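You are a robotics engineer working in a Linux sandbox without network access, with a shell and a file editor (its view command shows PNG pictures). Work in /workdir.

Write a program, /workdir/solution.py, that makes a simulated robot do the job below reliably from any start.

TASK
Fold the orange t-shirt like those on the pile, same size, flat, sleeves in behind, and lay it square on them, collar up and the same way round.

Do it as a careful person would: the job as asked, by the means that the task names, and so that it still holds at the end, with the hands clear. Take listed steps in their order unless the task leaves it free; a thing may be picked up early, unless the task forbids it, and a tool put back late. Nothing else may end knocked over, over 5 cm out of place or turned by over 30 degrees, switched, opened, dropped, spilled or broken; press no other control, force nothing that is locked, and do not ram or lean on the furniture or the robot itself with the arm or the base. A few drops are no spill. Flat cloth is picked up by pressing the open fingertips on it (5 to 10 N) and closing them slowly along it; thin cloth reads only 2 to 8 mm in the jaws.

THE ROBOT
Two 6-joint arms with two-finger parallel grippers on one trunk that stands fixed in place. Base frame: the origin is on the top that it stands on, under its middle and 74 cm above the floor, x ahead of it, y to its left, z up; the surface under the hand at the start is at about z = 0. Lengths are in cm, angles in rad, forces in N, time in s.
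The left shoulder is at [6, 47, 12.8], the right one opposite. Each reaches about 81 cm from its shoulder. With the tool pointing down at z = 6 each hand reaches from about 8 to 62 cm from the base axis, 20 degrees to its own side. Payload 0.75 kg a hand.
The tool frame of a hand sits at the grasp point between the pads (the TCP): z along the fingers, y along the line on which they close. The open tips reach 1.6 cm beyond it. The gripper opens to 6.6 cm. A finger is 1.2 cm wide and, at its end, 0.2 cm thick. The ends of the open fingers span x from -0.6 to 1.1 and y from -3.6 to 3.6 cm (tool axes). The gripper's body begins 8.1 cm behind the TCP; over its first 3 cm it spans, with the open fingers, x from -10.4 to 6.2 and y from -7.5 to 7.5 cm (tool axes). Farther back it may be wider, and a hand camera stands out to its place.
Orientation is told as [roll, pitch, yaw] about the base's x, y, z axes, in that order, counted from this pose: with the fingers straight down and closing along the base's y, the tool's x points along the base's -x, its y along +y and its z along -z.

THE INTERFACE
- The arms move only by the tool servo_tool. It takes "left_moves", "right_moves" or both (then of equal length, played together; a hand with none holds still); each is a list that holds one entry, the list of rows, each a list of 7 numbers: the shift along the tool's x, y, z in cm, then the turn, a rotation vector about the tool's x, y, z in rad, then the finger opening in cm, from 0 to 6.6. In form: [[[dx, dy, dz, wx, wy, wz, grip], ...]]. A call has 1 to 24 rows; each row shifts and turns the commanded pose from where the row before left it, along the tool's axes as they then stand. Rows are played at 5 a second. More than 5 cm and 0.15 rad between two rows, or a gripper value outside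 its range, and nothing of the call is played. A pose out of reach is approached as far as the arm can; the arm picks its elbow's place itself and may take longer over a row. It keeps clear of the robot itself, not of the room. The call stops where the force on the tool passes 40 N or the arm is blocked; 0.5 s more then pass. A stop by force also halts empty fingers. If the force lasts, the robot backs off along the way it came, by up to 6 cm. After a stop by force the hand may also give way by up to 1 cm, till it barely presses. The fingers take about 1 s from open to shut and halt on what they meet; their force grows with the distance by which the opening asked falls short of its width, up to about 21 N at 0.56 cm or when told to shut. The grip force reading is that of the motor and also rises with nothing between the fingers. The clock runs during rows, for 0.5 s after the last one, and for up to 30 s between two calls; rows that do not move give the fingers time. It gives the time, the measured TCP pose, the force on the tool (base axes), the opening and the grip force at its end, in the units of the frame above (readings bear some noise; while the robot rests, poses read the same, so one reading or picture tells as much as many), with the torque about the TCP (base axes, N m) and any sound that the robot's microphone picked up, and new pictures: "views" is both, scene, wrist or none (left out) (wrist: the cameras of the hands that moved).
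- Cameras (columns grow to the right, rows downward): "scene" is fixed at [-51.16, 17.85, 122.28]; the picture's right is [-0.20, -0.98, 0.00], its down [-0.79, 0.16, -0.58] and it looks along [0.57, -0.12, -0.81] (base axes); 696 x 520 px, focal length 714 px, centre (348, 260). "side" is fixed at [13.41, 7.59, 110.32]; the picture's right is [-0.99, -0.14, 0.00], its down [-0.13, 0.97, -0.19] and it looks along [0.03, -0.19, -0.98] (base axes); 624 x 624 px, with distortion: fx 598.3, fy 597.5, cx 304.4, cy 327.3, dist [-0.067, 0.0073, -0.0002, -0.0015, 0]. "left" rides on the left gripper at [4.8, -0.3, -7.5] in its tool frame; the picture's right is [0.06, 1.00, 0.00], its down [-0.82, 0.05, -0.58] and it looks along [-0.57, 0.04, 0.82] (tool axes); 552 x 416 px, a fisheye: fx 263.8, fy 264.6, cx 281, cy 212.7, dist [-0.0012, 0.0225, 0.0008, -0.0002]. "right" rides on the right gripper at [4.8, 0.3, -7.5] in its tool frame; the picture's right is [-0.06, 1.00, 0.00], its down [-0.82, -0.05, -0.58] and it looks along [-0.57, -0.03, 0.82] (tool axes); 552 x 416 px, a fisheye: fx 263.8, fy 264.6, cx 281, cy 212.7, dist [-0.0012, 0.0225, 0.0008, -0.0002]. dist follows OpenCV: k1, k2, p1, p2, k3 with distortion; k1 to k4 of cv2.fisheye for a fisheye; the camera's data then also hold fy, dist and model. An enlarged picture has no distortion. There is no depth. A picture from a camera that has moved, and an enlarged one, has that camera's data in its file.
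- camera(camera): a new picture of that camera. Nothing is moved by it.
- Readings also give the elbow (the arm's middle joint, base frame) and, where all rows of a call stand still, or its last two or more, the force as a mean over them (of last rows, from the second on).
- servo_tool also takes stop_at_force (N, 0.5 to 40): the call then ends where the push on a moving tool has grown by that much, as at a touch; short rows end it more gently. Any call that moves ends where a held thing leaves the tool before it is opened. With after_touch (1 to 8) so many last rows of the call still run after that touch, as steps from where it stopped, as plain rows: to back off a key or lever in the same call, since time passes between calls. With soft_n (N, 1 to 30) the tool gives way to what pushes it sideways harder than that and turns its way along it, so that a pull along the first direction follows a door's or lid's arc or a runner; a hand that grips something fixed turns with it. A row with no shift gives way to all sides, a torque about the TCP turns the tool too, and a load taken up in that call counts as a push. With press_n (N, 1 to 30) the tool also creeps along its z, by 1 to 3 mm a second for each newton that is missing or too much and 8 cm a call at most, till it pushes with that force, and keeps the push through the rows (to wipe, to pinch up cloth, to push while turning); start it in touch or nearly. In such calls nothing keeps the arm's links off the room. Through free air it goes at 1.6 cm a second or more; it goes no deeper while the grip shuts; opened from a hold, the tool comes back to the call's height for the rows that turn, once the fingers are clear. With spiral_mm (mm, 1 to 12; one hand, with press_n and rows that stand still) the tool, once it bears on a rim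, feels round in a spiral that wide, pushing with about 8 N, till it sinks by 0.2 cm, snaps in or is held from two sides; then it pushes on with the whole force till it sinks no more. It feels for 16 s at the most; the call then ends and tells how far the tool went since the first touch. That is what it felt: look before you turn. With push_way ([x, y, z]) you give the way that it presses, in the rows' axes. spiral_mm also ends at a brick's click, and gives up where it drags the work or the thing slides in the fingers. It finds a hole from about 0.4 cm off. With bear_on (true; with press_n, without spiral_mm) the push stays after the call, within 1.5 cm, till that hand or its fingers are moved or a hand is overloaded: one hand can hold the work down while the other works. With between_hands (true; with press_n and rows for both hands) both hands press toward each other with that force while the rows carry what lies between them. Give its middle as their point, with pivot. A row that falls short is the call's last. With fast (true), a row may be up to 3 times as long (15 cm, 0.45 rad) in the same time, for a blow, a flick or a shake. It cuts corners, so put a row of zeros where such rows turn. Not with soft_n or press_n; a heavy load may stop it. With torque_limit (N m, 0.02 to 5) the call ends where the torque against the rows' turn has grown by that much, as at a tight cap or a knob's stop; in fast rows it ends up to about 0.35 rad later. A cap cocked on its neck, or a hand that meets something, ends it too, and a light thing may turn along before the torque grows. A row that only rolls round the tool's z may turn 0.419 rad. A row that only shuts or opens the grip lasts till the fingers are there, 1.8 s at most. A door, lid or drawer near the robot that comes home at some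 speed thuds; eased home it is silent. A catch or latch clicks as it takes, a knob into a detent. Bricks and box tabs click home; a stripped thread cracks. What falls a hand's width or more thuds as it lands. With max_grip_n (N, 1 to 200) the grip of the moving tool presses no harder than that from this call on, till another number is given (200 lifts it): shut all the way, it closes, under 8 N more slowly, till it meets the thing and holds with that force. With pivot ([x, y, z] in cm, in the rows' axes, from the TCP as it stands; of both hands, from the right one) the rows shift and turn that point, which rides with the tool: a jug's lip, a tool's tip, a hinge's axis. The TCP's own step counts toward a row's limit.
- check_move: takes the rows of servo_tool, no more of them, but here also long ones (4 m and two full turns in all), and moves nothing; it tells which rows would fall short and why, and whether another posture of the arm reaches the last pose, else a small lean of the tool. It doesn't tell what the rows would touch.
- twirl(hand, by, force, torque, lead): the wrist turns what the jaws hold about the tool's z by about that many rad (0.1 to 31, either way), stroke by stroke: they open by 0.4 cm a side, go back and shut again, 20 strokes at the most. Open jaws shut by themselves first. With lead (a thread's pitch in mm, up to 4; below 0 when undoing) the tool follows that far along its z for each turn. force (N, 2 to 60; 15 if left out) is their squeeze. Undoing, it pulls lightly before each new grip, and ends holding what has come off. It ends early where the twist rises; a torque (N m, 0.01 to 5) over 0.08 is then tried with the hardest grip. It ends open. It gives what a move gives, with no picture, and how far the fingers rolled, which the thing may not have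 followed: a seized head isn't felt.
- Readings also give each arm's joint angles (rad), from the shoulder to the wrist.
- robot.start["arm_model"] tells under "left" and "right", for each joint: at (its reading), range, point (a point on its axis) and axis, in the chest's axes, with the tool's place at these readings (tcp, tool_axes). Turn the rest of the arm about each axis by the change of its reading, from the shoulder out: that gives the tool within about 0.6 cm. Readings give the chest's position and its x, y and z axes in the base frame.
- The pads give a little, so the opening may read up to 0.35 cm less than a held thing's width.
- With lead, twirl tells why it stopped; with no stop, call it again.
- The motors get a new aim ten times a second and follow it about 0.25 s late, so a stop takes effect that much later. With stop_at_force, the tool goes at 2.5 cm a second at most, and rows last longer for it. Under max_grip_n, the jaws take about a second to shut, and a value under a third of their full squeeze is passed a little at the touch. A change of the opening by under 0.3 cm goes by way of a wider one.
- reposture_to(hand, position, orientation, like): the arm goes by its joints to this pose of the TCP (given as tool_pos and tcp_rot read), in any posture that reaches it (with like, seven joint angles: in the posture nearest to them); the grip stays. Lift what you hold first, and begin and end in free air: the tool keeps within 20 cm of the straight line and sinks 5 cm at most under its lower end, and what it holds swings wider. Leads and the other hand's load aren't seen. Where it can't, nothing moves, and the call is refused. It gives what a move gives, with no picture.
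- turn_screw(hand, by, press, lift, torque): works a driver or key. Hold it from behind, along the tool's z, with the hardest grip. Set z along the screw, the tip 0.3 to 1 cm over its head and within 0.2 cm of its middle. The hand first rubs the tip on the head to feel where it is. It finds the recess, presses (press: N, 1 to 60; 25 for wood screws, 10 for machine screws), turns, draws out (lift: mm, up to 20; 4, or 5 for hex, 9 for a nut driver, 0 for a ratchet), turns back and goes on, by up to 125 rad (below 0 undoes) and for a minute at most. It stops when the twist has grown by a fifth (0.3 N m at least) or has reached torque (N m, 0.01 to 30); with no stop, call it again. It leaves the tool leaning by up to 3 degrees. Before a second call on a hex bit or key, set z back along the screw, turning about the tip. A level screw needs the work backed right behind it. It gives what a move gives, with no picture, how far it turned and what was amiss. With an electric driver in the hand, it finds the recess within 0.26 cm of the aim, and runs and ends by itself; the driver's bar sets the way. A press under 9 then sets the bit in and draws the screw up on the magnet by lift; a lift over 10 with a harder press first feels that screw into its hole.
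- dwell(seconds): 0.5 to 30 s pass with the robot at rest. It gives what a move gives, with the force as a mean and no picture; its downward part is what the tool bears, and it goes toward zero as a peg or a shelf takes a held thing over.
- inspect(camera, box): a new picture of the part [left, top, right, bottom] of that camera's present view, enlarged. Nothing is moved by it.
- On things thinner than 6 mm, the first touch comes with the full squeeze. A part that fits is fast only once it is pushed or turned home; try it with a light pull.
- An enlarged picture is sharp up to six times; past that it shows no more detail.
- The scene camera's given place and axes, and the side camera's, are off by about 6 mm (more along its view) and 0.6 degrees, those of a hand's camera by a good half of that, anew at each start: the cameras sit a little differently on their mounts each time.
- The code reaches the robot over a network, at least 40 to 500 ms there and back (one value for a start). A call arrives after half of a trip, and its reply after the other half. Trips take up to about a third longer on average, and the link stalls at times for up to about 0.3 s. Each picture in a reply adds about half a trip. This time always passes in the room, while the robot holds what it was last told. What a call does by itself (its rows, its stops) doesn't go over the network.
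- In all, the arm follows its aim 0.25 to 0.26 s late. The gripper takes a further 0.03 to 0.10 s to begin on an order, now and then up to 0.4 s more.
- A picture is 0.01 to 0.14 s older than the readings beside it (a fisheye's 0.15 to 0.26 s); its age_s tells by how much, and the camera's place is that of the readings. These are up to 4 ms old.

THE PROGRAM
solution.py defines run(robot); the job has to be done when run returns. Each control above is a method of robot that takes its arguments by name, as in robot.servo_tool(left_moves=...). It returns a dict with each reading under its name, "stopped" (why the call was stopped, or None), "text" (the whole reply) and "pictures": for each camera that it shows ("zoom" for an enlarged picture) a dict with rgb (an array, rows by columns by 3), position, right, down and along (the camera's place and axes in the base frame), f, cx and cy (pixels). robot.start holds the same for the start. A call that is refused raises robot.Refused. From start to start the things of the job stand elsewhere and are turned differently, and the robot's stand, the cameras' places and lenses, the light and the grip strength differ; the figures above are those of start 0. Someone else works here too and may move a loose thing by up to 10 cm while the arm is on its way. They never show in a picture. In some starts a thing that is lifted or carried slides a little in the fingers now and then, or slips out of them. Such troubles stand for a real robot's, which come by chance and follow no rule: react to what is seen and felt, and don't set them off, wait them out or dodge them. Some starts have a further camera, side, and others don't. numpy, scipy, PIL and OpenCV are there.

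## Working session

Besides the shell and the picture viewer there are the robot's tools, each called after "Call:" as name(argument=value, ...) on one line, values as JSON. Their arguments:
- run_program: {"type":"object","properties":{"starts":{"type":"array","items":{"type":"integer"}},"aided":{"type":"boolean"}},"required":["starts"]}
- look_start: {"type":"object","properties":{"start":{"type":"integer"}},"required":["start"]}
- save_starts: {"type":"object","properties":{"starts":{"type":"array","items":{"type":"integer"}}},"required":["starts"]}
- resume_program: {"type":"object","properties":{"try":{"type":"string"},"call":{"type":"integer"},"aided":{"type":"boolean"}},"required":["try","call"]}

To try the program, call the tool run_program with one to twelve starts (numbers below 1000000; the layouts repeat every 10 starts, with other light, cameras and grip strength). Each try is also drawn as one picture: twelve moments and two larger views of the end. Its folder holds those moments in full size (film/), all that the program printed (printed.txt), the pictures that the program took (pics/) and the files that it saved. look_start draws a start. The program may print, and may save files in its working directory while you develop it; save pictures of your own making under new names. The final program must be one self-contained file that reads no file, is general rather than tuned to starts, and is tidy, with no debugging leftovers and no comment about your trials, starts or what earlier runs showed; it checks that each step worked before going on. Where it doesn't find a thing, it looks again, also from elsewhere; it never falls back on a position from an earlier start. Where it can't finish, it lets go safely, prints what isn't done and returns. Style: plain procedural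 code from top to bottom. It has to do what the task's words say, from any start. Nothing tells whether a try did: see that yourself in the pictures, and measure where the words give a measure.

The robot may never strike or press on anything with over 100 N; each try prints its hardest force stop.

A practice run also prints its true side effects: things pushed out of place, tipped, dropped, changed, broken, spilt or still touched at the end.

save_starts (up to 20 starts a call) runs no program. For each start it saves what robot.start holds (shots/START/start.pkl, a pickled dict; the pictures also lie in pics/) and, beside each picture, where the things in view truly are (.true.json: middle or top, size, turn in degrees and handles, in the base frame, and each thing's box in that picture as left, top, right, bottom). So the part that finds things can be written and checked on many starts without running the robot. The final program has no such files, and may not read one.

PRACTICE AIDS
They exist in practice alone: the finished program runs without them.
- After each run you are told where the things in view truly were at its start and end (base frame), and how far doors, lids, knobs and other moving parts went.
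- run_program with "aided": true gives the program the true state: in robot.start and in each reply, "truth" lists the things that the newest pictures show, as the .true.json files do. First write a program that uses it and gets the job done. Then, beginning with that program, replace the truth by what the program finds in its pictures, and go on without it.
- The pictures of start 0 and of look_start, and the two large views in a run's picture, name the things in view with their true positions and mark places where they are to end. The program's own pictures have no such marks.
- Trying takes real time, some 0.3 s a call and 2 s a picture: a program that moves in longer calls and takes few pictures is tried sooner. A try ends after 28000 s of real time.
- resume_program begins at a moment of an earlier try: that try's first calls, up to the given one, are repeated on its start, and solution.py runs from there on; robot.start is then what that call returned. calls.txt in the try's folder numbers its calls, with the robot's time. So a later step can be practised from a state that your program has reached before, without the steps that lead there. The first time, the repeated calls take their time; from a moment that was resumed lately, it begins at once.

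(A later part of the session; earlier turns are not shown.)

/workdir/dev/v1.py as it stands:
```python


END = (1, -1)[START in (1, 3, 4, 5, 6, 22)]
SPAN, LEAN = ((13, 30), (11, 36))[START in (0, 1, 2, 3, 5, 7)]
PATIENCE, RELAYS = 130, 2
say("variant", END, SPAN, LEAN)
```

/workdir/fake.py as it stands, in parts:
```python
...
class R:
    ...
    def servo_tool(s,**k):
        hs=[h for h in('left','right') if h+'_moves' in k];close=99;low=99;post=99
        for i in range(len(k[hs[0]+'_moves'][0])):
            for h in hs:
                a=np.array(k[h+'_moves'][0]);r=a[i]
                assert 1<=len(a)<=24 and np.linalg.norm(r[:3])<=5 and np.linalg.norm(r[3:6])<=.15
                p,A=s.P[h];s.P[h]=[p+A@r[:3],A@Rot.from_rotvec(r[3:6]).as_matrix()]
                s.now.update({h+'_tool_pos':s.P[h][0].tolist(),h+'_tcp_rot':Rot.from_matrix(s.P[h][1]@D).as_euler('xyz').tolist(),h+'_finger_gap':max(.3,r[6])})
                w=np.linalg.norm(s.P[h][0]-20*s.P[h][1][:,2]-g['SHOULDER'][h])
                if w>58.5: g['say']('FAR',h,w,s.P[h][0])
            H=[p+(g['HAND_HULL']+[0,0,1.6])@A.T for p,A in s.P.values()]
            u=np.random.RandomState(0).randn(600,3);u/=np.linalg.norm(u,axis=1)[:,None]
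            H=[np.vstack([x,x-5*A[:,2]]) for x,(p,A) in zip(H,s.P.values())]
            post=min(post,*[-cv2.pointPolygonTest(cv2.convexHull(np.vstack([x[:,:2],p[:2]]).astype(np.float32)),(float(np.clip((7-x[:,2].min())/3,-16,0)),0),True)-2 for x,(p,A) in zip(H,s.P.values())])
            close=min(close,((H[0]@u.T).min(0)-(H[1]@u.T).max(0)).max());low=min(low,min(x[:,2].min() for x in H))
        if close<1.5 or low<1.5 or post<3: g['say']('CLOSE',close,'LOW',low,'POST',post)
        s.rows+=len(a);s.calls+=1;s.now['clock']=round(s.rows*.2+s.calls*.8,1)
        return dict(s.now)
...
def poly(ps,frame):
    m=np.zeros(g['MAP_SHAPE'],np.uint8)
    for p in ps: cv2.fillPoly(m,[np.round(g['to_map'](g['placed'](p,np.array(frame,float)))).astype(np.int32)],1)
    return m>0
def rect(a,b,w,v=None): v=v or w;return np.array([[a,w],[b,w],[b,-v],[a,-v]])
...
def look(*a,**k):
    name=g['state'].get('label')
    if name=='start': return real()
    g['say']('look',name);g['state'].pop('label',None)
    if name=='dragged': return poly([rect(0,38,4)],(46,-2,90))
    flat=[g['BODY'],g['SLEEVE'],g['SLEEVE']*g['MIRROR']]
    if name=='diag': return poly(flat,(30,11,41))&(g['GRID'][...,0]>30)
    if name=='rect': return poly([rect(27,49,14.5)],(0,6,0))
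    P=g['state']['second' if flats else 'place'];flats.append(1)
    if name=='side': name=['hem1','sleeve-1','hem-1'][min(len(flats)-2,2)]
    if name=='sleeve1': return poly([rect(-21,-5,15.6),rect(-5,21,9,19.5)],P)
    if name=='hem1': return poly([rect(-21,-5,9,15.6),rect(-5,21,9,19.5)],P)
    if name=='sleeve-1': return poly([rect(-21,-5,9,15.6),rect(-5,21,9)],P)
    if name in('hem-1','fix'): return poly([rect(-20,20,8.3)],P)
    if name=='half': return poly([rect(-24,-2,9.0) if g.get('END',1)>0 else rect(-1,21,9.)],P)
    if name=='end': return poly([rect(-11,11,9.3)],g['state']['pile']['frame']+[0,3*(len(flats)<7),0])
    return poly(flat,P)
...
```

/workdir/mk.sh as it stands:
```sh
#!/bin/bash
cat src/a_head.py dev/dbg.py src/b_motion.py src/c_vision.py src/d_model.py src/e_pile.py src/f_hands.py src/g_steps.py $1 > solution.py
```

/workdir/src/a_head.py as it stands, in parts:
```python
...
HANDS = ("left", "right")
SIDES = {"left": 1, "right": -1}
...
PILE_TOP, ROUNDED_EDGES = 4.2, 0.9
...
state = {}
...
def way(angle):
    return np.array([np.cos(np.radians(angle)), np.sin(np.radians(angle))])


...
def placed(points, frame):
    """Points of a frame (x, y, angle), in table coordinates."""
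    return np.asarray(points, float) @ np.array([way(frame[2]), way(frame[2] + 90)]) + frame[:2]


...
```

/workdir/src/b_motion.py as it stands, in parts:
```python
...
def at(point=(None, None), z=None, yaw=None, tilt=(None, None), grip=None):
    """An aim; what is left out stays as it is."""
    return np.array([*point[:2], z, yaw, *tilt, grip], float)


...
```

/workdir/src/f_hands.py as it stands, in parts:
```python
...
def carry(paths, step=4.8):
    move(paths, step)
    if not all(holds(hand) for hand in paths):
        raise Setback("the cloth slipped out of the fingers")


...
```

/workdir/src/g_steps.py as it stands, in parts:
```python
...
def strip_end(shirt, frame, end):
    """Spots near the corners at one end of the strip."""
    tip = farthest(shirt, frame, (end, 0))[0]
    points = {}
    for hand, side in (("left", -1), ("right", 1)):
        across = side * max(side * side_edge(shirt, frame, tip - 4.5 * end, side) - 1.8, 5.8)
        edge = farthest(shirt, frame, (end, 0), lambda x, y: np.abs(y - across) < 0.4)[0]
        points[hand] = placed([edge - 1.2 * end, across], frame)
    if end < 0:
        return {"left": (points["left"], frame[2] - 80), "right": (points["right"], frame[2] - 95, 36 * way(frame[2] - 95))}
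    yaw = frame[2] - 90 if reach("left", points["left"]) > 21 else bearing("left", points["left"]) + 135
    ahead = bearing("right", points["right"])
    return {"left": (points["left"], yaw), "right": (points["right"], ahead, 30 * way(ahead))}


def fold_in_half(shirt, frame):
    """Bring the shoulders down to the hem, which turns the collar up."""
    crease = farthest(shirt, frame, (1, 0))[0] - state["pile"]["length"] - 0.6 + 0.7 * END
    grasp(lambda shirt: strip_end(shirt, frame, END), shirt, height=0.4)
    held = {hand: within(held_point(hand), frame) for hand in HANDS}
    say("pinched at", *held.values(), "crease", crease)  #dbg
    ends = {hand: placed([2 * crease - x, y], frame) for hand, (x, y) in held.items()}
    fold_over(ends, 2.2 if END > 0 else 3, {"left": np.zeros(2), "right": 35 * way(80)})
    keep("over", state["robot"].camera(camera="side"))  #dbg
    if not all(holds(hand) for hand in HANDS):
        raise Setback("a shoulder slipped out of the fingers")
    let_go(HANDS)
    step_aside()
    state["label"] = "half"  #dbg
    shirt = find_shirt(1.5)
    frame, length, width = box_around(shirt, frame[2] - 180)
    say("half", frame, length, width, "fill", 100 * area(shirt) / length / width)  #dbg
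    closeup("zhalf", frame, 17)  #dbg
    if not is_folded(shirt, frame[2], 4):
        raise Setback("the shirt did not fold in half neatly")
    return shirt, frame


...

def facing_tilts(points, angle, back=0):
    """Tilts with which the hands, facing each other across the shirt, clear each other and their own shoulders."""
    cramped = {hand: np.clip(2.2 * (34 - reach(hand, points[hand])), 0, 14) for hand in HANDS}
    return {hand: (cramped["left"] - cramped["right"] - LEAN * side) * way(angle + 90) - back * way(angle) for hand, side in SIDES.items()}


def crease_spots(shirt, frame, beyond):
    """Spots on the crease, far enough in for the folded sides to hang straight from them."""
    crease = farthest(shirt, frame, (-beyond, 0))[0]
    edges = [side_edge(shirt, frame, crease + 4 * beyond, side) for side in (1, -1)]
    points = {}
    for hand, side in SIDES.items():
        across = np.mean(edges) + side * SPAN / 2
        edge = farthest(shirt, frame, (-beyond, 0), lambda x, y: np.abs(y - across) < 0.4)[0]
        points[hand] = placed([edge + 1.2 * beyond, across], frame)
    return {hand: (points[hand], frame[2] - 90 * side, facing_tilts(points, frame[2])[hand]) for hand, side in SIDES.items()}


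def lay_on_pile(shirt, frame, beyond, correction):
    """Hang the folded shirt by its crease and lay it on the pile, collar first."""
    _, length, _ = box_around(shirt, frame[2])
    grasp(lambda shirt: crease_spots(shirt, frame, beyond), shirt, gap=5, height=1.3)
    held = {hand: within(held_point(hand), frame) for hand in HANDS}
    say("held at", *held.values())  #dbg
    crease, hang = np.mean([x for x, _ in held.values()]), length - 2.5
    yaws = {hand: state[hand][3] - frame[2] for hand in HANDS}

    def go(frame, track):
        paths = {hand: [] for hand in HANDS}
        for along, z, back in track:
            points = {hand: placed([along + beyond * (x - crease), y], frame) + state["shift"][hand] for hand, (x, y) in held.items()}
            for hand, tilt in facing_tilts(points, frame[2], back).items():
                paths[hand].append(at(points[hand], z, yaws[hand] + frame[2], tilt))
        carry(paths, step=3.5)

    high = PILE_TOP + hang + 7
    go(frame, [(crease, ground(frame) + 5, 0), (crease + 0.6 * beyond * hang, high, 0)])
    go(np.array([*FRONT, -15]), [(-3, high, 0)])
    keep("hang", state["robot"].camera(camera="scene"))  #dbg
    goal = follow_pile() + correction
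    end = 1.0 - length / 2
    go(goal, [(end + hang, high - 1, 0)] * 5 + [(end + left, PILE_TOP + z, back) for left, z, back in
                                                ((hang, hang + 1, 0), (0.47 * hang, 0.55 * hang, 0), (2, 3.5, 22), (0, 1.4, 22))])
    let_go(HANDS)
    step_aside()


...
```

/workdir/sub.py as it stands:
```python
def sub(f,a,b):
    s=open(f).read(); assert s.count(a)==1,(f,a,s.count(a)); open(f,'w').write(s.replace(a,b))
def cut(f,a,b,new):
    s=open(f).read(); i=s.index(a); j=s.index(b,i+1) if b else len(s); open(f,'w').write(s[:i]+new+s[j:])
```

```bash
cd /workdir && python3 - <<'E'
from sub import *
sub('fake.py',"return poly([rect(-21,-5,9,15.6),rect(-5,21,9,19.5)],P)","return poly(flat,P)&poly([rect(-30,30,8.8,40)],P)")
sub('fake.py',"rect(-20,20,8.3)","rect(-21,21,8.8)")
E
for n in 0 1 2 3 4 5 6 7 8 9; do python3 fake.py $n|tail -1; grep -E -A2 "CLOSE|FAR|SETBACK" /tmp/f/x_start$n/log.txt | cut -c1-70|grep -v "^--"; done
```

```text
ok 185.0 s cpu 4.30601432
CLOSE 1.4 LOW 6.9 POST -1.2
  [3s 156.0] l [9.1, -9.2, 5.6, -63.4, 1.3, -51.8, 0.0] err [0.0, 0.0,
  [3s 156.0] r [14.6, -19.3, 5.6, 116.6, -30.9, 12.6, 0.0] err [-0.0, 
CLOSE 2.9 LOW 6.9 POST -1.2
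  [3s 157.8] l [9.0, -4.9, 12.0, -63.4, 1.3, -51.8, 3.5] err [0.0, 0.0
  [3s 157.8] r [17.5, -20.4, 12.0, 116.6, -30.9, 12.6, 3.5] err [-0.0,
CLOSE 2.9 LOW 13.5 POST -1.7
  [4s 165.8] l [9.6, -6.0, 10.0, -63.4, 17.8, -35.7, 6.6] err [0.0, 0.
  [4s 165.8] r [14.4, -15.9, 10.0, 116.6, -14.4, 28.7, 6.6] err [-0.0,
CLOSE 3.6 LOW 7.5 POST -3.3
  [4s 167.2] l [9.6, -5.6, 4.0, -63.4, 17.8, -35.7, 5.0] err [0.0, 0.0
  [4s 167.2] r [14.3, -16.3, 4.4, 116.6, -14.4, 28.7, 5.0] err [-0.0, 
CLOSE 3.6 LOW 6.7 POST -3.4
  [4s 168.6] l [9.6, -5.6, 3.3, -63.4, 17.8, -35.7, 0.0] err [0.0, 0.0
  [4s 168.6] r [14.3, -16.3, 3.9, 116.6, -14.4, 28.7, 0.0] err [-0.0, 
CLOSE 3.6 LOW 9.6 POST -2.7
  [4s 171.4] l [20.1, -0.3, 30.9, -63.4, 16.1, -32.2, 0.0] err [0.0, 0
  [4s 171.4] r [24.9, -11.0, 30.9, 116.6, -16.1, 32.2, 0.0] err [-0.0,
CLOSE 1.6 LOW 6.3 POST -1.2
  [4s 179.6] l [9.4, -10.9, 5.6, -63.4, 2.7, -54.6, 0.0] err [0.0, 0.0
  [4s 179.6] r [14.2, -21.5, 5.6, 116.6, -29.5, 9.8, 0.0] err [-0.0, 0
CLOSE 3.4 LOW 6.3 POST -1.2
  [4s 181.4] l [9.2, -6.4, 12.0, -63.4, 2.7, -54.6, 3.5] err [0.0, 0.0
  [4s 181.4] r [16.9, -22.4, 12.0, 116.6, -29.5, 9.8, 3.5] err [-0.0, 
ok 184.8 s cpu 4.165235020000001
CLOSE 1.0 LOW 6.3 POST 0.5
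  [3s 156.2] l [11.3, -12.5, 5.6, -59.7, 6.2, -54.3, 0.0] err [-0.0, 0
  [3s 156.2] r [16.6, -22.7, 5.6, 120.3, -30.1, 7.9, 0.0] err [-0.0, -
CLOSE 3.3 LOW 6.3 POST -0.2
  [3s 158.0] l [10.8, -8.0, 12.0, -59.7, 6.2, -54.3, 3.5] err [0.0, 0.
  [3s 158.0] r [19.4, -23.4, 12.0, 120.3, -30.1, 7.9, 3.5] err [-0.0, 
CLOSE 3.3 LOW 12.5 POST 0.0
  [3s 165.8] l [11.4, -9.6, 10.0, -59.7, 22.5, -38.6, 6.6] err [0.0, 0
  [3s 165.8] r [17.0, -19.1, 10.0, 120.3, -13.7, 23.6, 6.6] err [-0.0,
CLOSE 3.7 LOW 6.5 POST -1.7
  [4s 167.2] l [11.4, -9.2, 4.0, -59.7, 22.5, -38.6, 5.0] err [0.0, 0.
  [4s 167.2] r [16.8, -19.4, 4.4, 120.3, -13.7, 23.6, 5.0] err [-0.0, 
CLOSE 3.6 LOW 5.7 POST -1.7
  [4s 168.6] l [11.4, -9.2, 3.2, -59.7, 22.5, -38.6, 0.0] err [0.0, 0.
  [4s 168.6] r [16.8, -19.4, 3.9, 120.3, -13.7, 23.6, 0.0] err [-0.0, 
CLOSE 3.5 LOW 8.6 POST -1.3
  [4s 171.4] l [21.6, -3.2, 30.9, -59.7, 18.1, -31.1, 0.0] err [-0.0, 
  [4s 171.4] r [27.1, -13.5, 30.9, 120.3, -18.1, 31.1, 0.0] err [-0.0,
CLOSE 1.0 LOW 33.5 POST 20.8
  [4s 174.0] l [45.8, 13.4, 30.9, -105.0, -9.3, -34.8, 0.0] err [-0.0,
  [4s 174.0] r [42.4, 2.3, 30.9, 75.0, 9.3, 34.8, 0.0] err [-0.0, 0.0,
CLOSE 1.2 LOW 6.3 POST 1.9
  [4s 179.4] l [11.1, -14.4, 5.6, -59.7, 6.2, -54.3, 0.0] err [-0.0, 0
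  [4s 179.4] r [16.6, -24.7, 5.6, 120.3, -30.1, 7.9, 0.0] err [-0.0, -
CLOSE 3.4 LOW 6.3 POST 0.1
  [4s 181.2] l [10.6, -10.0, 12.0, -59.7, 6.2, -54.3, 3.5] err [-0.0, 
  [4s 181.2] r [19.4, -25.4, 12.0, 120.3, -30.1, 7.9, 3.5] err [-0.0, 
ok 195.8 s cpu 4.190036202
CLOSE 3.0 LOW 13.1 POST 1.7
  [3s 172.6] l [8.7, -4.7, 10.0, -95.6, -4.0, -41.4, 6.6] err [0.0, 0.
  [3s 172.6] r [7.7, -15.6, 10.0, 84.4, 2.9, 30.2, 6.6] err [0.0, 0.0,
CLOSE 3.7 LOW 7.2 POST -0.2
  [4s 174.0] l [8.7, -4.3, 4.1, -95.6, -4.0, -41.4, 5.0] err [0.0, 0.0
  [4s 174.0] r [7.6, -16.0, 4.4, 84.4, 2.9, 30.2, 5.0] err [0.0, 0.0, 
CLOSE 3.7 LOW 6.4 POST -0.3
  [4s 175.4] l [8.7, -4.3, 3.3, -95.6, -4.0, -41.4, 0.0] err [0.0, 0.0
  [4s 175.4] r [7.6, -16.0, 3.9, 84.4, 2.9, 30.2, 0.0] err [0.0, 0.0, 
CLOSE 3.7 LOW 9.3 POST 0.5
  [4s 178.2] l [20.5, -5.4, 31.0, -95.6, -3.8, -38.6, 0.0] err [0.0, 0
  [4s 178.2] r [19.5, -17.2, 31.0, 84.4, 3.2, 33.1, 0.0] err [0.0, 0.0
ok 197.2 s cpu 4.508786276
ok 189.4 s cpu 4.295803563
CLOSE 2.3 LOW 7.4 POST 2.7
  [3s 158.4] l [7.6, -8.4, 5.6, -95.7, -26.3, -41.6, 0.0] err [0.0, -0
  [3s 158.4] r [5.8, -21.7, 5.6, 84.3, -20.3, 18.1, 0.0] err [0.0, 0.0
CLOSE 2.3 LOW 7.4 POST 2.7
  [3s 160.2] l [9.8, -4.9, 12.0, -95.7, -26.3, -41.6, 3.5] err [0.0, -
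  [3s 160.2] r [7.7, -23.4, 12.0, 84.3, -20.3, 18.1, 3.5] err [0.0, 0.
CLOSE 1.9 LOW 9.1 POST -0.8
  [3s 168.6] l [7.5, -5.5, 6.0, -95.7, -4.2, -41.6, 6.6] err [0.0, -0.
  [3s 168.6] r [6.3, -18.4, 10.0, 84.3, 1.8, 18.1, 6.6] err [0.0, 0.0,
CLOSE 3.1 LOW 2.9 POST -1.5
  [4s 170.0] l [7.5, -5.1, -0.2, -95.7, -4.2, -41.6, 5.0] err [0.0, -0
  [4s 170.0] r [6.3, -18.8, 4.4, 84.3, 1.8, 18.1, 5.0] err [0.0, 0.0, 
CLOSE 3.5 LOW 2.2 POST -1.5
  [4s 171.4] l [7.5, -5.1, -0.9, -95.7, -4.2, -41.6, 0.0] err [0.0, -0
  [4s 171.4] r [6.3, -18.8, 4.0, 84.3, 1.8, 18.1, 0.0] err [0.0, 0.0, 
CLOSE 2.8 LOW 5.5 POST -1.5
  [4s 174.4] l [19.3, -6.2, 31.0, -95.7, -3.9, -39.5, 0.0] err [0.0, -
  [4s 174.4] r [18.1, -20.0, 31.0, 84.3, 2.0, 20.2, 0.0] err [0.0, 0.0
CLOSE 2.6 LOW 7.4 POST 2.3
  [4s 183.8] l [7.3, -10.2, 5.6, -95.7, -26.3, -41.6, 0.0] err [0.0, -
  [4s 183.8] r [6.0, -23.9, 5.6, 84.3, -20.3, 18.1, 0.0] err [0.0, 0.0
CLOSE 2.6 LOW 7.4 POST 2.3
  [4s 185.6] l [9.5, -6.6, 12.0, -95.7, -26.3, -41.6, 3.5] err [0.0, -
  [4s 185.6] r [7.9, -25.6, 12.0, 84.3, -20.3, 18.1, 3.5] err [0.0, 0.
ok 188.6 s cpu 3.8426534350000003
CLOSE 10.2 LOW 1.0 POST 34.4
  [3s 131.8] l [53.2, 17.4, -0.2, 102.9, 7.7, -33.6, 4.0] err [-0.0, 0
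  [3s 131.8] r [48.0, 3.6, -0.4, 63.0, 16.4, 32.1, 4.0] err [0.0, -0.0
CLOSE 10.2 LOW 0.2 POST 34.4
  [3s 133.2] l [53.2, 17.4, -1.0, 102.9, 7.7, -33.6, 0.0] err [-0.0, 0
  [3s 133.2] r [48.0, 3.6, -1.3, 63.0, 16.4, 32.1, 0.0] err [0.0, -0.0
CLOSE 3.8 LOW 8.4 POST 2.9
  [3s 171.4] l [8.1, 4.6, 4.2, -85.8, 2.6, -35.9, 5.0] err [-0.0, 0.0,
  [3s 171.4] r [8.9, -7.2, 4.2, 94.2, -2.6, 35.9, 5.0] err [0.0, -0.0,
CLOSE 3.8 LOW 7.8 POST 2.8
  [3s 172.8] l [8.1, 4.6, 3.6, -85.8, 2.6, -35.9, 0.0] err [-0.0, 0.0,
  [3s 172.8] r [8.9, -7.2, 3.6, 94.2, -2.6, 35.9, 0.0] err [0.0, -0.0,
ok 190.2 s cpu 4.326747326
CLOSE 2.3 LOW 7.4 POST 2.8
  [3s 161.0] l [9.1, -7.8, 5.6, -86.9, -19.6, -45.1, 0.0] err [-0.0, -
  [3s 161.0] r [9.3, -21.3, 5.6, 93.1, -22.8, 14.8, 0.0] err [-0.0, 0.
CLOSE 2.5 LOW 7.4 POST 2.8
  [3s 162.8] l [10.7, -4.0, 12.0, -86.9, -19.6, -45.1, 3.5] err [-0.0,
  [3s 162.8] r [11.4, -22.7, 12.0, 93.1, -22.8, 14.8, 3.5] err [-0.0, 
CLOSE 2.2 LOW 9.4 POST 0.1
  [4s 170.8] l [9.1, -4.9, 6.0, -86.9, 2.2, -40.1, 6.6] err [-0.0, -0.
  [4s 170.8] r [9.7, -17.8, 10.0, 93.1, -1.1, 19.8, 6.6] err [-0.0, 0.
CLOSE 3.5 LOW 3.3 POST -0.7
  [4s 172.2] l [9.1, -4.5, -0.1, -86.9, 2.2, -40.1, 5.0] err [-0.0, -0
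  [4s 172.2] r [9.6, -18.2, 4.4, 93.1, -1.1, 19.8, 5.0] err [-0.0, 0.0
CLOSE 3.7 LOW 2.5 POST -0.7
  [4s 173.6] l [9.1, -4.5, -0.9, -86.9, 2.2, -40.1, 0.0] err [-0.0, -0
  [4s 173.6] r [9.6, -18.2, 3.9, 93.1, -1.1, 19.8, 0.0] err [-0.0, 0.0
CLOSE 2.7 LOW 5.8 POST -0.7
  [4s 176.6] l [20.9, -3.8, 30.9, -86.9, 1.7, -31.7, 0.0] err [-0.0, -
  [4s 176.6] r [21.4, -17.6, 30.9, 93.1, -1.5, 28.2, 0.0] err [0.0, -0
CLOSE 2.7 LOW 7.4 POST 2.4
  [4s 184.8] l [8.9, -9.7, 5.6, -86.9, -19.6, -45.1, 0.0] err [-0.0, -
  [4s 184.8] r [9.4, -23.5, 5.6, 93.1, -22.8, 14.8, 0.0] err [-0.0, -0
CLOSE 2.8 LOW 7.4 POST 2.4
  [4s 186.6] l [10.5, -5.9, 12.0, -86.9, -19.6, -45.1, 3.5] err [-0.0,
  [4s 186.6] r [11.6, -24.8, 12.0, 93.1, -22.8, 14.8, 3.5] err [-0.0, 
ok 188.4 s cpu 4.023902908
ok 199.8 s cpu 3.9607535590000005
CLOSE 2.2 LOW 9.8 POST 2.9
  [3s 174.8] l [9.7, -4.3, 6.0, -108.4, -12.0, -36.0, 6.6] err [0.0, 0
  [3s 174.8] r [5.7, -16.6, 10.0, 71.6, 7.0, 20.9, 6.6] err [0.0, -0.0
CLOSE 3.6 LOW 3.7 POST 2.1
  [3s 176.2] l [9.7, -3.9, -0.1, -108.4, -12.0, -36.0, 5.0] err [0.0, 
  [3s 176.2] r [5.7, -17.0, 4.4, 71.6, 7.0, 20.9, 5.0] err [0.0, -0.0,
CLOSE 4.0 LOW 3.0 POST 2.1
  [3s 177.6] l [9.7, -3.9, -0.9, -108.4, -12.0, -36.0, 0.0] err [0.0, 
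  [3s 177.6] r [5.7, -17.0, 3.9, 71.6, 7.0, 20.9, 0.0] err [0.0, -0.0,
CLOSE 2.8 LOW 6.3 POST 2.1
  [3s 180.6] l [20.9, -7.6, 30.8, -108.4, -13.4, -40.2, 0.0] err [0.0,
  [3s 180.6] r [16.8, -20.8, 30.8, 71.6, 5.6, 16.7, 0.0] err [0.0, -0.
ok 194.8 s cpu 3.6772123260000003
```

```bash
cd /workdir && python3 - <<'E'
from sub import *
G='src/g_steps.py'
cut(G,'def facing_tilts','def crease_spots','''def facing_tilt(hand, angle, back=0):
    """The tilt with which the hands clear each other across the shirt, and the mast as they lean back from it."""
    return (0.3 * back - LEAN * SIDES[hand]) * way(angle + 90) - back * way(angle)


''')
sub(G,'facing_tilts(points, frame[2])[hand]','facing_tilt(hand, frame[2])')
cut(G,'        paths = {hand: [] for hand in HANDS}\n','    high = PILE_TOP','''        carry({hand: [at(placed([along + beyond * (x - crease), y], frame) + state["shift"][hand], z, yaws[hand] + frame[2],
                         facing_tilt(hand, frame[2], back)) for along, z, back in track] for hand, (x, y) in held.items()}, step=3.5)

''')
sub(G,'(hang, hang + 1, 0), (0.47 * hang, 0.55 * hang, 0), (2, 3.5, 22), (0, 1.4, 22)','(hang, hang + 1, 0), (0.47 * hang, 0.55 * hang, 8), (2, 3.5, 28), (0, 1.4, 28)')
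sub(G,'''return {"left": (points["left"], frame[2] - 80), "right": (points["right"], frame[2] - 95, 36 * way(frame[2] - 95))}''',
'''return {hand: (points[hand], yaw, 31 * way(yaw)) for hand, yaw in (("left", frame[2] - 235), ("right", frame[2] - 105))}''')
sub(G,'{"left": np.zeros(2), "right": 35 * way(80)}','{"left": np.zeros(2) if END > 0 else 28 * way(-110), "right": 35 * way(80)}')
sub('dev/v1.py','130, 2','130, 1')
cut('fake.py',"            post=min(","            close=min","""            M=g['MAST'][10:70:4];post=min(post,*[((x@u.T).min(0)-M@u.T).max(1).min()-2.5 for x in H])
""")
sub('fake.py','3*(len(flats)<7)','0')
sub('fake.py',"g['say']('CLOSE',close,'LOW',low,'POST',post)","g['say']('CLOSE',close,'LOW',low,'POST',post,s.now['clock'],*[s.P[h][0] for h in hs])")
E
./mk.sh dev/v1.py; for n in 0 1 2 3 4 5 6 7 8 9; do python3 fake.py $n|tail -1; grep -E "CLOSE|FAR|SETBACK" /tmp/f/x_start$n/log.txt | cut -c1-90; done
```

```text
ok 161.4 s cpu 2.4773581900000003
CLOSE 1.4 LOW 6.3 POST 4.1 150.8 [9.4, -8.2, 6.8] [15.7, -19.9, 6.6]
ok 162.0 s cpu 2.5564865919999997
CLOSE 1.0 LOW 6.3 POST 7.1 151.4 [11.5, -11.5, 6.8] [17.8, -23.3, 6.6]
ok 164.4 s cpu 2.52182918
ok 175.0 s cpu 2.478396017
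ok 165.4 s cpu 2.57216018
ok 166.2 s cpu 3.756623425
ok 167.0 s cpu 2.7457039950000004
ok 166.2 s cpu 3.858213203
ok 166.0 s cpu 3.8118636430000006
ok 166.6 s cpu 3.552666628
```

Call:
run_program(starts=[0,1,2,3,4,5,6,7,8,9,22,23], aided=true)

```text
start 0: the program ran to its end; ended at 176 s after 88 calls; force stops 0; side effects: none; picture: runs/014_start0/film.png
truly, at the start (base frame, cm): orange t-shirt middle [11.1, 21.4, 2.6], its own corners (two of the hem, then the upper outer ends) [[12.9, 20.7, 0.1], [9.5, 26.5, 0.1], [7.3, 30.1, 0.5], [17.8, 14.1, 0.1]], the middle of its top edge [11.1, 32.9, 0.1], 24% lying open; wool dryer ball middle [51.4, -43.0, 3.3], turned -94.0 degrees
truly, at the end (base frame, cm): orange t-shirt middle [19.1, -10.7, 5.4], its own corners (two of the hem, then the upper outer ends) [[26.2, -2.3, 5.4], [27.7, -10.5, 5.0], [21.8, -13.1, 5.0], [16.4, -1.5, 5.5]], the middle of its top edge [29.4, -6.8, 4.3], 27% lying open; shirt basket middle [25.4, 72.0, 3.8], turned 0.0 degrees; wool dryer ball middle [51.4, -43.0, 3.3], turned -94.0 degrees; wool dryer ball middle [50.4, 73.0, 3.3], turned -93.0 degrees; folded blue t-shirt middle [21.8, -8.1, 3.1], turned -64.0 degrees; folded teal t-shirt middle [22.4, -8.0, 1.0], turned -67.0 degrees
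The orange shirt lies folded on the pile.

start 1: the program ran to its end; ended at 196 s after 75 calls; force stops 0; side effects: none; picture: runs/014_start1/film.png
truly, at the start (base frame, cm): orange t-shirt middle [11.1, 21.4, 2.6], its own corners (two of the hem, then the upper outer ends) [[12.9, 20.7, 0.1], [9.5, 26.5, 0.1], [7.3, 30.1, 0.5], [17.8, 14.1, 0.1]], the middle of its top edge [11.1, 32.9, 0.1], 24% lying open; wool dryer ball middle [51.4, -43.0, 3.3], turned -94.0 degrees; folded blue t-shirt middle [22.7, -12.1, 3.1], turned -59.0 degrees; folded teal t-shirt middle [23.3, -11.6, 1.0], turned -62.0 degrees
truly, at the end (base frame, cm): orange t-shirt middle [25.1, 21.1, 1.4], its own corners (two of the hem, then the upper outer ends) [[17.9, 31.3, 2.8], [13.2, 17.7, 2.3], [24.6, 19.0, 2.8], [26.2, 24.9, 1.8]], the middle of its top edge [14.7, 26.0, 0.2], 28% lying open; shirt basket middle [25.4, 72.0, 3.8], turned 0.0 degrees; wool dryer ball middle [51.4, -43.0, 3.3], turned -94.0 degrees; folded blue t-shirt middle [22.7, -12.1, 3.1], turned -59.0 degrees; folded teal t-shirt middle [23.3, -11.6, 1.0], turned -62.0 degrees; wool dryer ball middle [50.4, 73.0, 3.3], turned -93.0 degrees
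Not done: the orange shirt does not lie neatly folded on the pile, because the shirt did not fold in half neatly.

start 2: the program ran to its end; ended at 260 s after 121 calls; force stops 0; side effects: none; picture: runs/014_start2/film.png
truly, at the start (base frame, cm): orange t-shirt middle [11.1, 21.4, 2.6], its own corners (two of the hem, then the upper outer ends) [[12.9, 20.7, 0.1], [9.5, 26.5, 0.1], [7.3, 30.1, 0.5], [17.8, 14.1, 0.1]], the middle of its top edge [11.1, 32.9, 0.1], 24% lying open; wool dryer ball middle [51.4, -43.0, 3.3], turned -94.0 degrees; shirt basket middle [25.4, 72.0, 3.8], turned 0.0 degrees; folded blue t-shirt middle [18.6, -14.0, 3.1], turned -95.0 degrees; folded teal t-shirt middle [19.6, -14.2, 1.0], turned -98.0 degrees; wool dryer ball middle [50.4, 73.0, 3.3], turned -93.0 degrees
truly, at the end (base frame, cm): orange t-shirt middle [14.6, -12.5, 5.8], its own corners (two of the hem, then the upper outer ends) [[22.3, -20.6, 4.8], [19.3, -5.4, 5.0], [18.1, -12.4, 5.8], [18.3, -23.2, 3.9]], the middle of its top edge [24.0, -9.6, 4.4], 26% lying open; shirt basket middle [25.4, 72.0, 3.8], turned 0.0 degrees; wool dryer ball middle [51.4, -43.0, 3.3], turned -94.0 degrees; folded blue t-shirt middle [16.2, -13.9, 3.1], turned -91.0 degrees; wool dryer ball middle [50.4, 73.0, 3.3], turned -93.0 degrees; folded teal t-shirt middle [18.5, -13.5, 1.0], turned -95.0 degrees
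Not done: the orange shirt does not lie neatly folded on the pile, because the fold came loose on the way to the pile.

start 3: the program ran to its end; ended at 189 s after 89 calls; force stops 0; side effects: none; picture: runs/014_start3/film.png
truly, at the start (base frame, cm): orange t-shirt middle [11.1, 21.4, 2.6], its own corners (two of the hem, then the upper outer ends) [[12.9, 20.7, 0.1], [9.5, 26.5, 0.1], [7.3, 30.1, 0.5], [17.8, 14.1, 0.1]], the middle of its top edge [11.1, 32.9, 0.1], 24% lying open; wool dryer ball middle [51.4, -43.0, 3.3], turned -94.0 degrees; folded blue t-shirt middle [20.0, -15.9, 3.1], turned -109.0 degrees; folded teal t-shirt middle [20.9, -15.7, 1.0], turned -111.0 degrees; shirt basket middle [25.4, 72.0, 3.8], turned 0.0 degrees
truly, at the end (base frame, cm): orange t-shirt middle [16.6, -14.9, 5.2], its own corners (two of the hem, then the upper outer ends) [[28.4, -6.4, 0.2], [14.8, -26.1, 1.6], [17.9, -22.0, 4.8], [22.6, -14.9, 4.5]], the middle of its top edge [27.6, -21.6, 4.3], 33% lying open; shirt basket middle [25.4, 72.0, 3.8], turned 0.0 degrees; wool dryer ball middle [51.4, -43.0, 3.3], turned -94.0 degrees; folded blue t-shirt middle [20.0, -15.9, 3.1], turned -109.0 degrees; folded teal t-shirt middle [20.9, -15.7, 1.0], turned -111.0 degrees; wool dryer ball middle [50.4, 73.0, 3.3], turned -93.0 degrees
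Not done: the orange shirt does not lie neatly folded on the pile, because the fold came loose on the way to the pile.

start 4: the program ran to its end; ended at 160 s after 72 calls; force stops 0; side effects: none; picture: runs/014_start4/film.png
truly, at the start (base frame, cm): orange t-shirt middle [11.1, 21.4, 2.6], its own corners (two of the hem, then the upper outer ends) [[12.9, 20.7, 0.1], [9.5, 26.5, 0.1], [7.3, 30.1, 0.5], [17.8, 14.1, 0.1]], the middle of its top edge [11.1, 32.9, 0.1], 24% lying open; wool dryer ball middle [51.4, -43.0, 3.3], turned -94.0 degrees; shirt basket middle [25.4, 72.0, 3.8], turned 0.0 degrees; wool dryer ball middle [50.4, 73.0, 3.3], turned -93.0 degrees; folded blue t-shirt middle [16.3, -16.0, 3.1], turned -95.0 degrees; folded teal t-shirt middle [17.3, -16.2, 1.0], turned -98.0 degrees
truly, at the end (base frame, cm): orange t-shirt middle [31.8, 12.8, 0.8], its own corners (two of the hem, then the upper outer ends) [[50.8, 5.9, 1.1], [46.4, -3.4, 2.1], [22.2, 12.4, 1.0], [27.1, 22.5, 2.5]], the middle of its top edge [14.5, 22.5, 0.2], 53% lying open; shirt basket middle [25.4, 72.0, 3.8], turned 0.0 degrees; wool dryer ball middle [51.4, -43.0, 3.3], turned -94.0 degrees; folded blue t-shirt middle [16.3, -16.0, 3.1], turned -95.0 degrees; folded teal t-shirt middle [17.3, -16.2, 1.0], turned -98.0 degrees; wool dryer ball middle [50.4, 73.0, 3.3], turned -93.0 degrees
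Not done: the orange shirt does not lie neatly folded on the pile, because the sides did not fold straight.

start 5: the program ran to its end; ended at 210 s after 94 calls; force stops 0; side effects: none; picture: runs/014_start5/film.png
truly, at the start (base frame, cm): orange t-shirt middle [11.1, 21.4, 2.6], its own corners (two of the hem, then the upper outer ends) [[12.9, 20.7, 0.1], [9.5, 26.5, 0.1], [7.3, 30.1, 0.5], [17.8, 14.1, 0.1]], the middle of its top edge [11.1, 32.9, 0.1], 24% lying open; wool dryer ball middle [51.4, -43.0, 3.3], turned -94.0 degrees; shirt basket middle [25.4, 72.0, 3.8], turned 0.0 degrees; wool dryer ball middle [50.4, 73.0, 3.3], turned -93.0 degrees
truly, at the end (base frame, cm): orange t-shirt middle [16.1, -4.8, 5.1], its own corners (two of the hem, then the upper outer ends) [[23.3, 6.6, 1.7], [18.7, -12.5, 4.4], [20.0, -11.0, 4.5], [20.3, -4.7, 4.8]], the middle of its top edge [29.0, -6.9, 4.3], 32% lying open; shirt basket middle [25.4, 72.0, 3.8], turned 0.0 degrees; wool dryer ball middle [51.4, -43.0, 3.3], turned -94.0 degrees; wool dryer ball middle [50.4, 73.0, 3.3], turned -93.0 degrees; folded blue t-shirt middle [21.7, -4.9, 3.1], turned -95.0 degrees; folded teal t-shirt middle [21.3, -2.6, 1.0], turned -88.0 degrees
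Not done: the orange shirt does not lie neatly folded on the pile, because the fold came loose on the way to the pile.

start 6: the program ran to its end; ended at 229 s after 90 calls; force stops 0; side effects: none; picture: runs/014_start6/film.png
truly, at the start (base frame, cm): orange t-shirt middle [11.1, 21.4, 2.6], its own corners (two of the hem, then the upper outer ends) [[12.9, 20.7, 0.1], [9.5, 26.5, 0.1], [7.3, 30.1, 0.5], [17.8, 14.1, 0.1]], the middle of its top edge [11.1, 32.9, 0.1], 24% lying open; wool dryer ball middle [51.4, -43.0, 3.3], turned -94.0 degrees; folded blue t-shirt middle [19.9, -13.7, 3.1], turned -85.0 degrees; folded teal t-shirt middle [21.2, -12.9, 1.0], turned -88.0 degrees
truly, at the end (base frame, cm): orange t-shirt middle [15.3, -13.9, 5.2], its own corners (two of the hem, then the upper outer ends) [[21.5, -3.0, 0.4], [20.0, -23.4, 2.0], [15.5, -16.4, 4.8], [18.7, -9.3, 4.7]], the middle of its top edge [28.2, -13.5, 4.3], 32% lying open; shirt basket middle [25.4, 72.0, 3.8], turned 0.0 degrees; wool dryer ball middle [51.4, -43.0, 3.3], turned -94.0 degrees; folded blue t-shirt middle [19.9, -13.7, 3.1], turned -85.0 degrees; folded teal t-shirt middle [21.2, -12.9, 1.0], turned -88.0 degrees; wool dryer ball middle [50.4, 73.0, 3.3], turned -93.0 degrees
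Not done: the orange shirt does not lie neatly folded on the pile, because the fold came loose on the way to the pile.

start 7: the program ran to its end; ended at 151 s after 65 calls; force stops 0; side effects: none; picture: runs/014_start7/film.png
truly, at the start (base frame, cm): orange t-shirt middle [11.1, 21.4, 2.6], its own corners (two of the hem, then the upper outer ends) [[12.9, 20.7, 0.1], [9.5, 26.5, 0.1], [7.3, 30.1, 0.5], [17.8, 14.1, 0.1]], the middle of its top edge [11.1, 32.9, 0.1], 24% lying open; wool dryer ball middle [51.4, -43.0, 3.3], turned -94.0 degrees; shirt basket middle [25.4, 72.0, 3.8], turned 0.0 degrees; wool dryer ball middle [50.4, 73.0, 3.3], turned -93.0 degrees
truly, at the end (base frame, cm): orange t-shirt middle [32.7, 18.4, 0.9], its own corners (two of the hem, then the upper outer ends) [[53.3, 13.3, 0.7], [51.2, 5.0, 1.3], [22.7, 17.2, 1.8], [24.7, 22.9, 4.1]], the middle of its top edge [14.9, 24.3, 0.2], 51% lying open; shirt basket middle [25.4, 72.0, 3.8], turned 0.0 degrees; wool dryer ball middle [51.4, -43.0, 3.3], turned -94.0 degrees; wool dryer ball middle [50.4, 73.0, 3.3], turned -93.0 degrees; folded blue t-shirt middle [22.4, -3.0, 3.1], turned -83.0 degrees
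Not done: the orange shirt does not lie neatly folded on the pile, because the sides did not fold straight.

start 8: the program ran to its end; ended at 200 s after 88 calls; force stops 0; side effects: none; picture: runs/014_start8/film.png
truly, at the start (base frame, cm): orange t-shirt middle [11.1, 21.4, 2.6], its own corners (two of the hem, then the upper outer ends) [[12.9, 20.7, 0.1], [9.5, 26.5, 0.1], [7.3, 30.1, 0.5], [17.8, 14.1, 0.1]], the middle of its top edge [11.1, 32.9, 0.1], 24% lying open; wool dryer ball middle [51.4, -43.0, 3.3], turned -94.0 degrees; shirt basket middle [25.4, 72.0, 3.8], turned 0.0 degrees; wool dryer ball middle [50.4, 73.0, 3.3], turned -93.0 degrees; folded blue t-shirt middle [17.0, -17.8, 3.1], turned -109.0 degrees; folded teal t-shirt middle [17.9, -17.6, 1.0], turned -111.0 degrees
truly, at the end (base frame, cm): orange t-shirt middle [14.8, -16.1, 5.5], its own corners (two of the hem, then the upper outer ends) [[26.6, -16.5, 4.8], [16.2, -26.5, 7.9], [13.5, -23.9, 5.6], [16.0, -16.0, 4.7]], the middle of its top edge [24.5, -18.0, 5.9], 27% lying open; shirt basket middle [25.4, 72.0, 3.8], turned 0.0 degrees; wool dryer ball middle [51.4, -43.0, 3.3], turned -94.0 degrees; folded blue t-shirt middle [17.3, -18.3, 3.1], turned -108.0 degrees; folded teal t-shirt middle [18.1, -17.8, 1.0], turned -111.0 degrees; wool dryer ball middle [50.4, 73.0, 3.3], turned -93.0 degrees
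Not done: the orange shirt does not lie neatly folded on the pile, because the fold came loose on the way to the pile.

start 9: the program ran to its end; ended at 214 s after 88 calls; force stops 0; side effects: none; picture: runs/014_start9/film.png
truly, at the start (base frame, cm): orange t-shirt middle [11.1, 21.4, 2.6], its own corners (two of the hem, then the upper outer ends) [[12.9, 20.7, 0.1], [9.5, 26.5, 0.1], [7.3, 30.1, 0.5], [17.8, 14.1, 0.1]], the middle of its top edge [11.1, 32.9, 0.1], 24% lying open; wool dryer ball middle [51.4, -43.0, 3.3], turned -94.0 degrees; folded blue t-shirt middle [20.3, -12.7, 3.1], turned -100.0 degrees; folded teal t-shirt middle [21.3, -12.9, 1.0], turned -103.0 degrees
truly, at the end (base frame, cm): orange t-shirt middle [17.3, -12.4, 5.3], its own corners (two of the hem, then the upper outer ends) [[28.6, -9.3, 5.1], [23.9, -19.7, 6.0], [17.0, -15.2, 4.6], [19.3, -3.8, 5.8]], the middle of its top edge [26.7, -16.4, 5.2], 25% lying open; shirt basket middle [25.4, 72.0, 3.8], turned 0.0 degrees; wool dryer ball middle [51.4, -43.0, 3.3], turned -94.0 degrees; folded blue t-shirt middle [23.1, -12.4, 3.1], turned -101.0 degrees; folded teal t-shirt middle [22.6, -12.9, 1.0], turned -103.0 degrees; wool dryer ball middle [50.4, 73.0, 3.3], turned -93.0 degrees
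Not done: the orange shirt does not lie neatly folded on the pile, because the fold came loose on the way to the pile.

start 22: the program ran to its end; ended at 210 s after 97 calls; force stops 0; side effects: none; picture: runs/014_start22/film.png
truly, at the start (base frame, cm): orange t-shirt middle [11.1, 21.4, 2.6], its own corners (two of the hem, then the upper outer ends) [[12.9, 20.7, 0.1], [9.5, 26.5, 0.1], [7.3, 30.1, 0.5], [17.8, 14.1, 0.1]], the middle of its top edge [11.1, 32.9, 0.1], 24% lying open; wool dryer ball middle [51.4, -43.0, 3.3], turned -94.0 degrees; shirt basket middle [25.4, 72.0, 3.8], turned 0.0 degrees; folded blue t-shirt middle [18.6, -14.0, 3.1], turned -95.0 degrees; wool dryer ball middle [50.4, 73.0, 3.3], turned -93.0 degrees; folded teal t-shirt middle [19.6, -14.2, 1.0], turned -98.0 degrees
truly, at the end (base frame, cm): orange t-shirt middle [14.4, -14.2, 5.2], its own corners (two of the hem, then the upper outer ends) [[22.1, -3.1, 0.2], [19.8, -23.4, 4.7], [15.3, -21.3, 6.2], [20.4, -11.9, 5.7]], the middle of its top edge [26.0, -17.2, 4.3], 30% lying open; shirt basket middle [25.4, 72.0, 3.8], turned 0.0 degrees; wool dryer ball middle [51.4, -43.0, 3.3], turned -94.0 degrees; folded blue t-shirt middle [18.7, -14.0, 3.1], turned -95.0 degrees; folded teal t-shirt middle [19.6, -14.2, 1.0], turned -98.0 degrees; wool dryer ball middle [50.4, 73.0, 3.3], turned -93.0 degrees
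Not done: the orange shirt does not lie neatly folded on the pile, because the fold came loose on the way to the pile.

start 23: the program ran to its end; ended at 218 s after 87 calls; force stops 0; side effects: none; picture: runs/014_start23/film.png
truly, at the start (base frame, cm): orange t-shirt middle [11.1, 21.4, 2.6], its own corners (two of the hem, then the upper outer ends) [[12.9, 20.7, 0.1], [9.5, 26.5, 0.1], [7.3, 30.1, 0.5], [17.8, 14.1, 0.1]], the middle of its top edge [11.1, 32.9, 0.1], 24% lying open; wool dryer ball middle [51.4, -43.0, 3.3], turned -94.0 degrees; shirt basket middle [25.4, 72.0, 3.8], turned 0.0 degrees; wool dryer ball middle [50.4, 73.0, 3.3], turned -93.0 degrees; folded blue t-shirt middle [20.0, -15.9, 3.1], turned -109.0 degrees; folded teal t-shirt middle [20.9, -15.7, 1.0], turned -111.0 degrees
truly, at the end (base frame, cm): orange t-shirt middle [17.5, -14.9, 5.7], its own corners (two of the hem, then the upper outer ends) [[27.3, -14.1, 5.5], [21.7, -19.8, 4.7], [20.6, -17.8, 4.8], [23.0, -10.8, 5.2]], the middle of its top edge [28.0, -18.5, 4.3], 28% lying open; shirt basket middle [25.4, 72.0, 3.8], turned 0.0 degrees; wool dryer ball middle [51.4, -43.0, 3.3], turned -94.0 degrees; folded blue t-shirt middle [20.0, -15.9, 3.1], turned -109.0 degrees; folded teal t-shirt middle [20.9, -15.7, 1.0], turned -111.0 degrees; wool dryer ball middle [50.4, 73.0, 3.3], turned -93.0 degrees
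The orange shirt lies folded on the pile.
```

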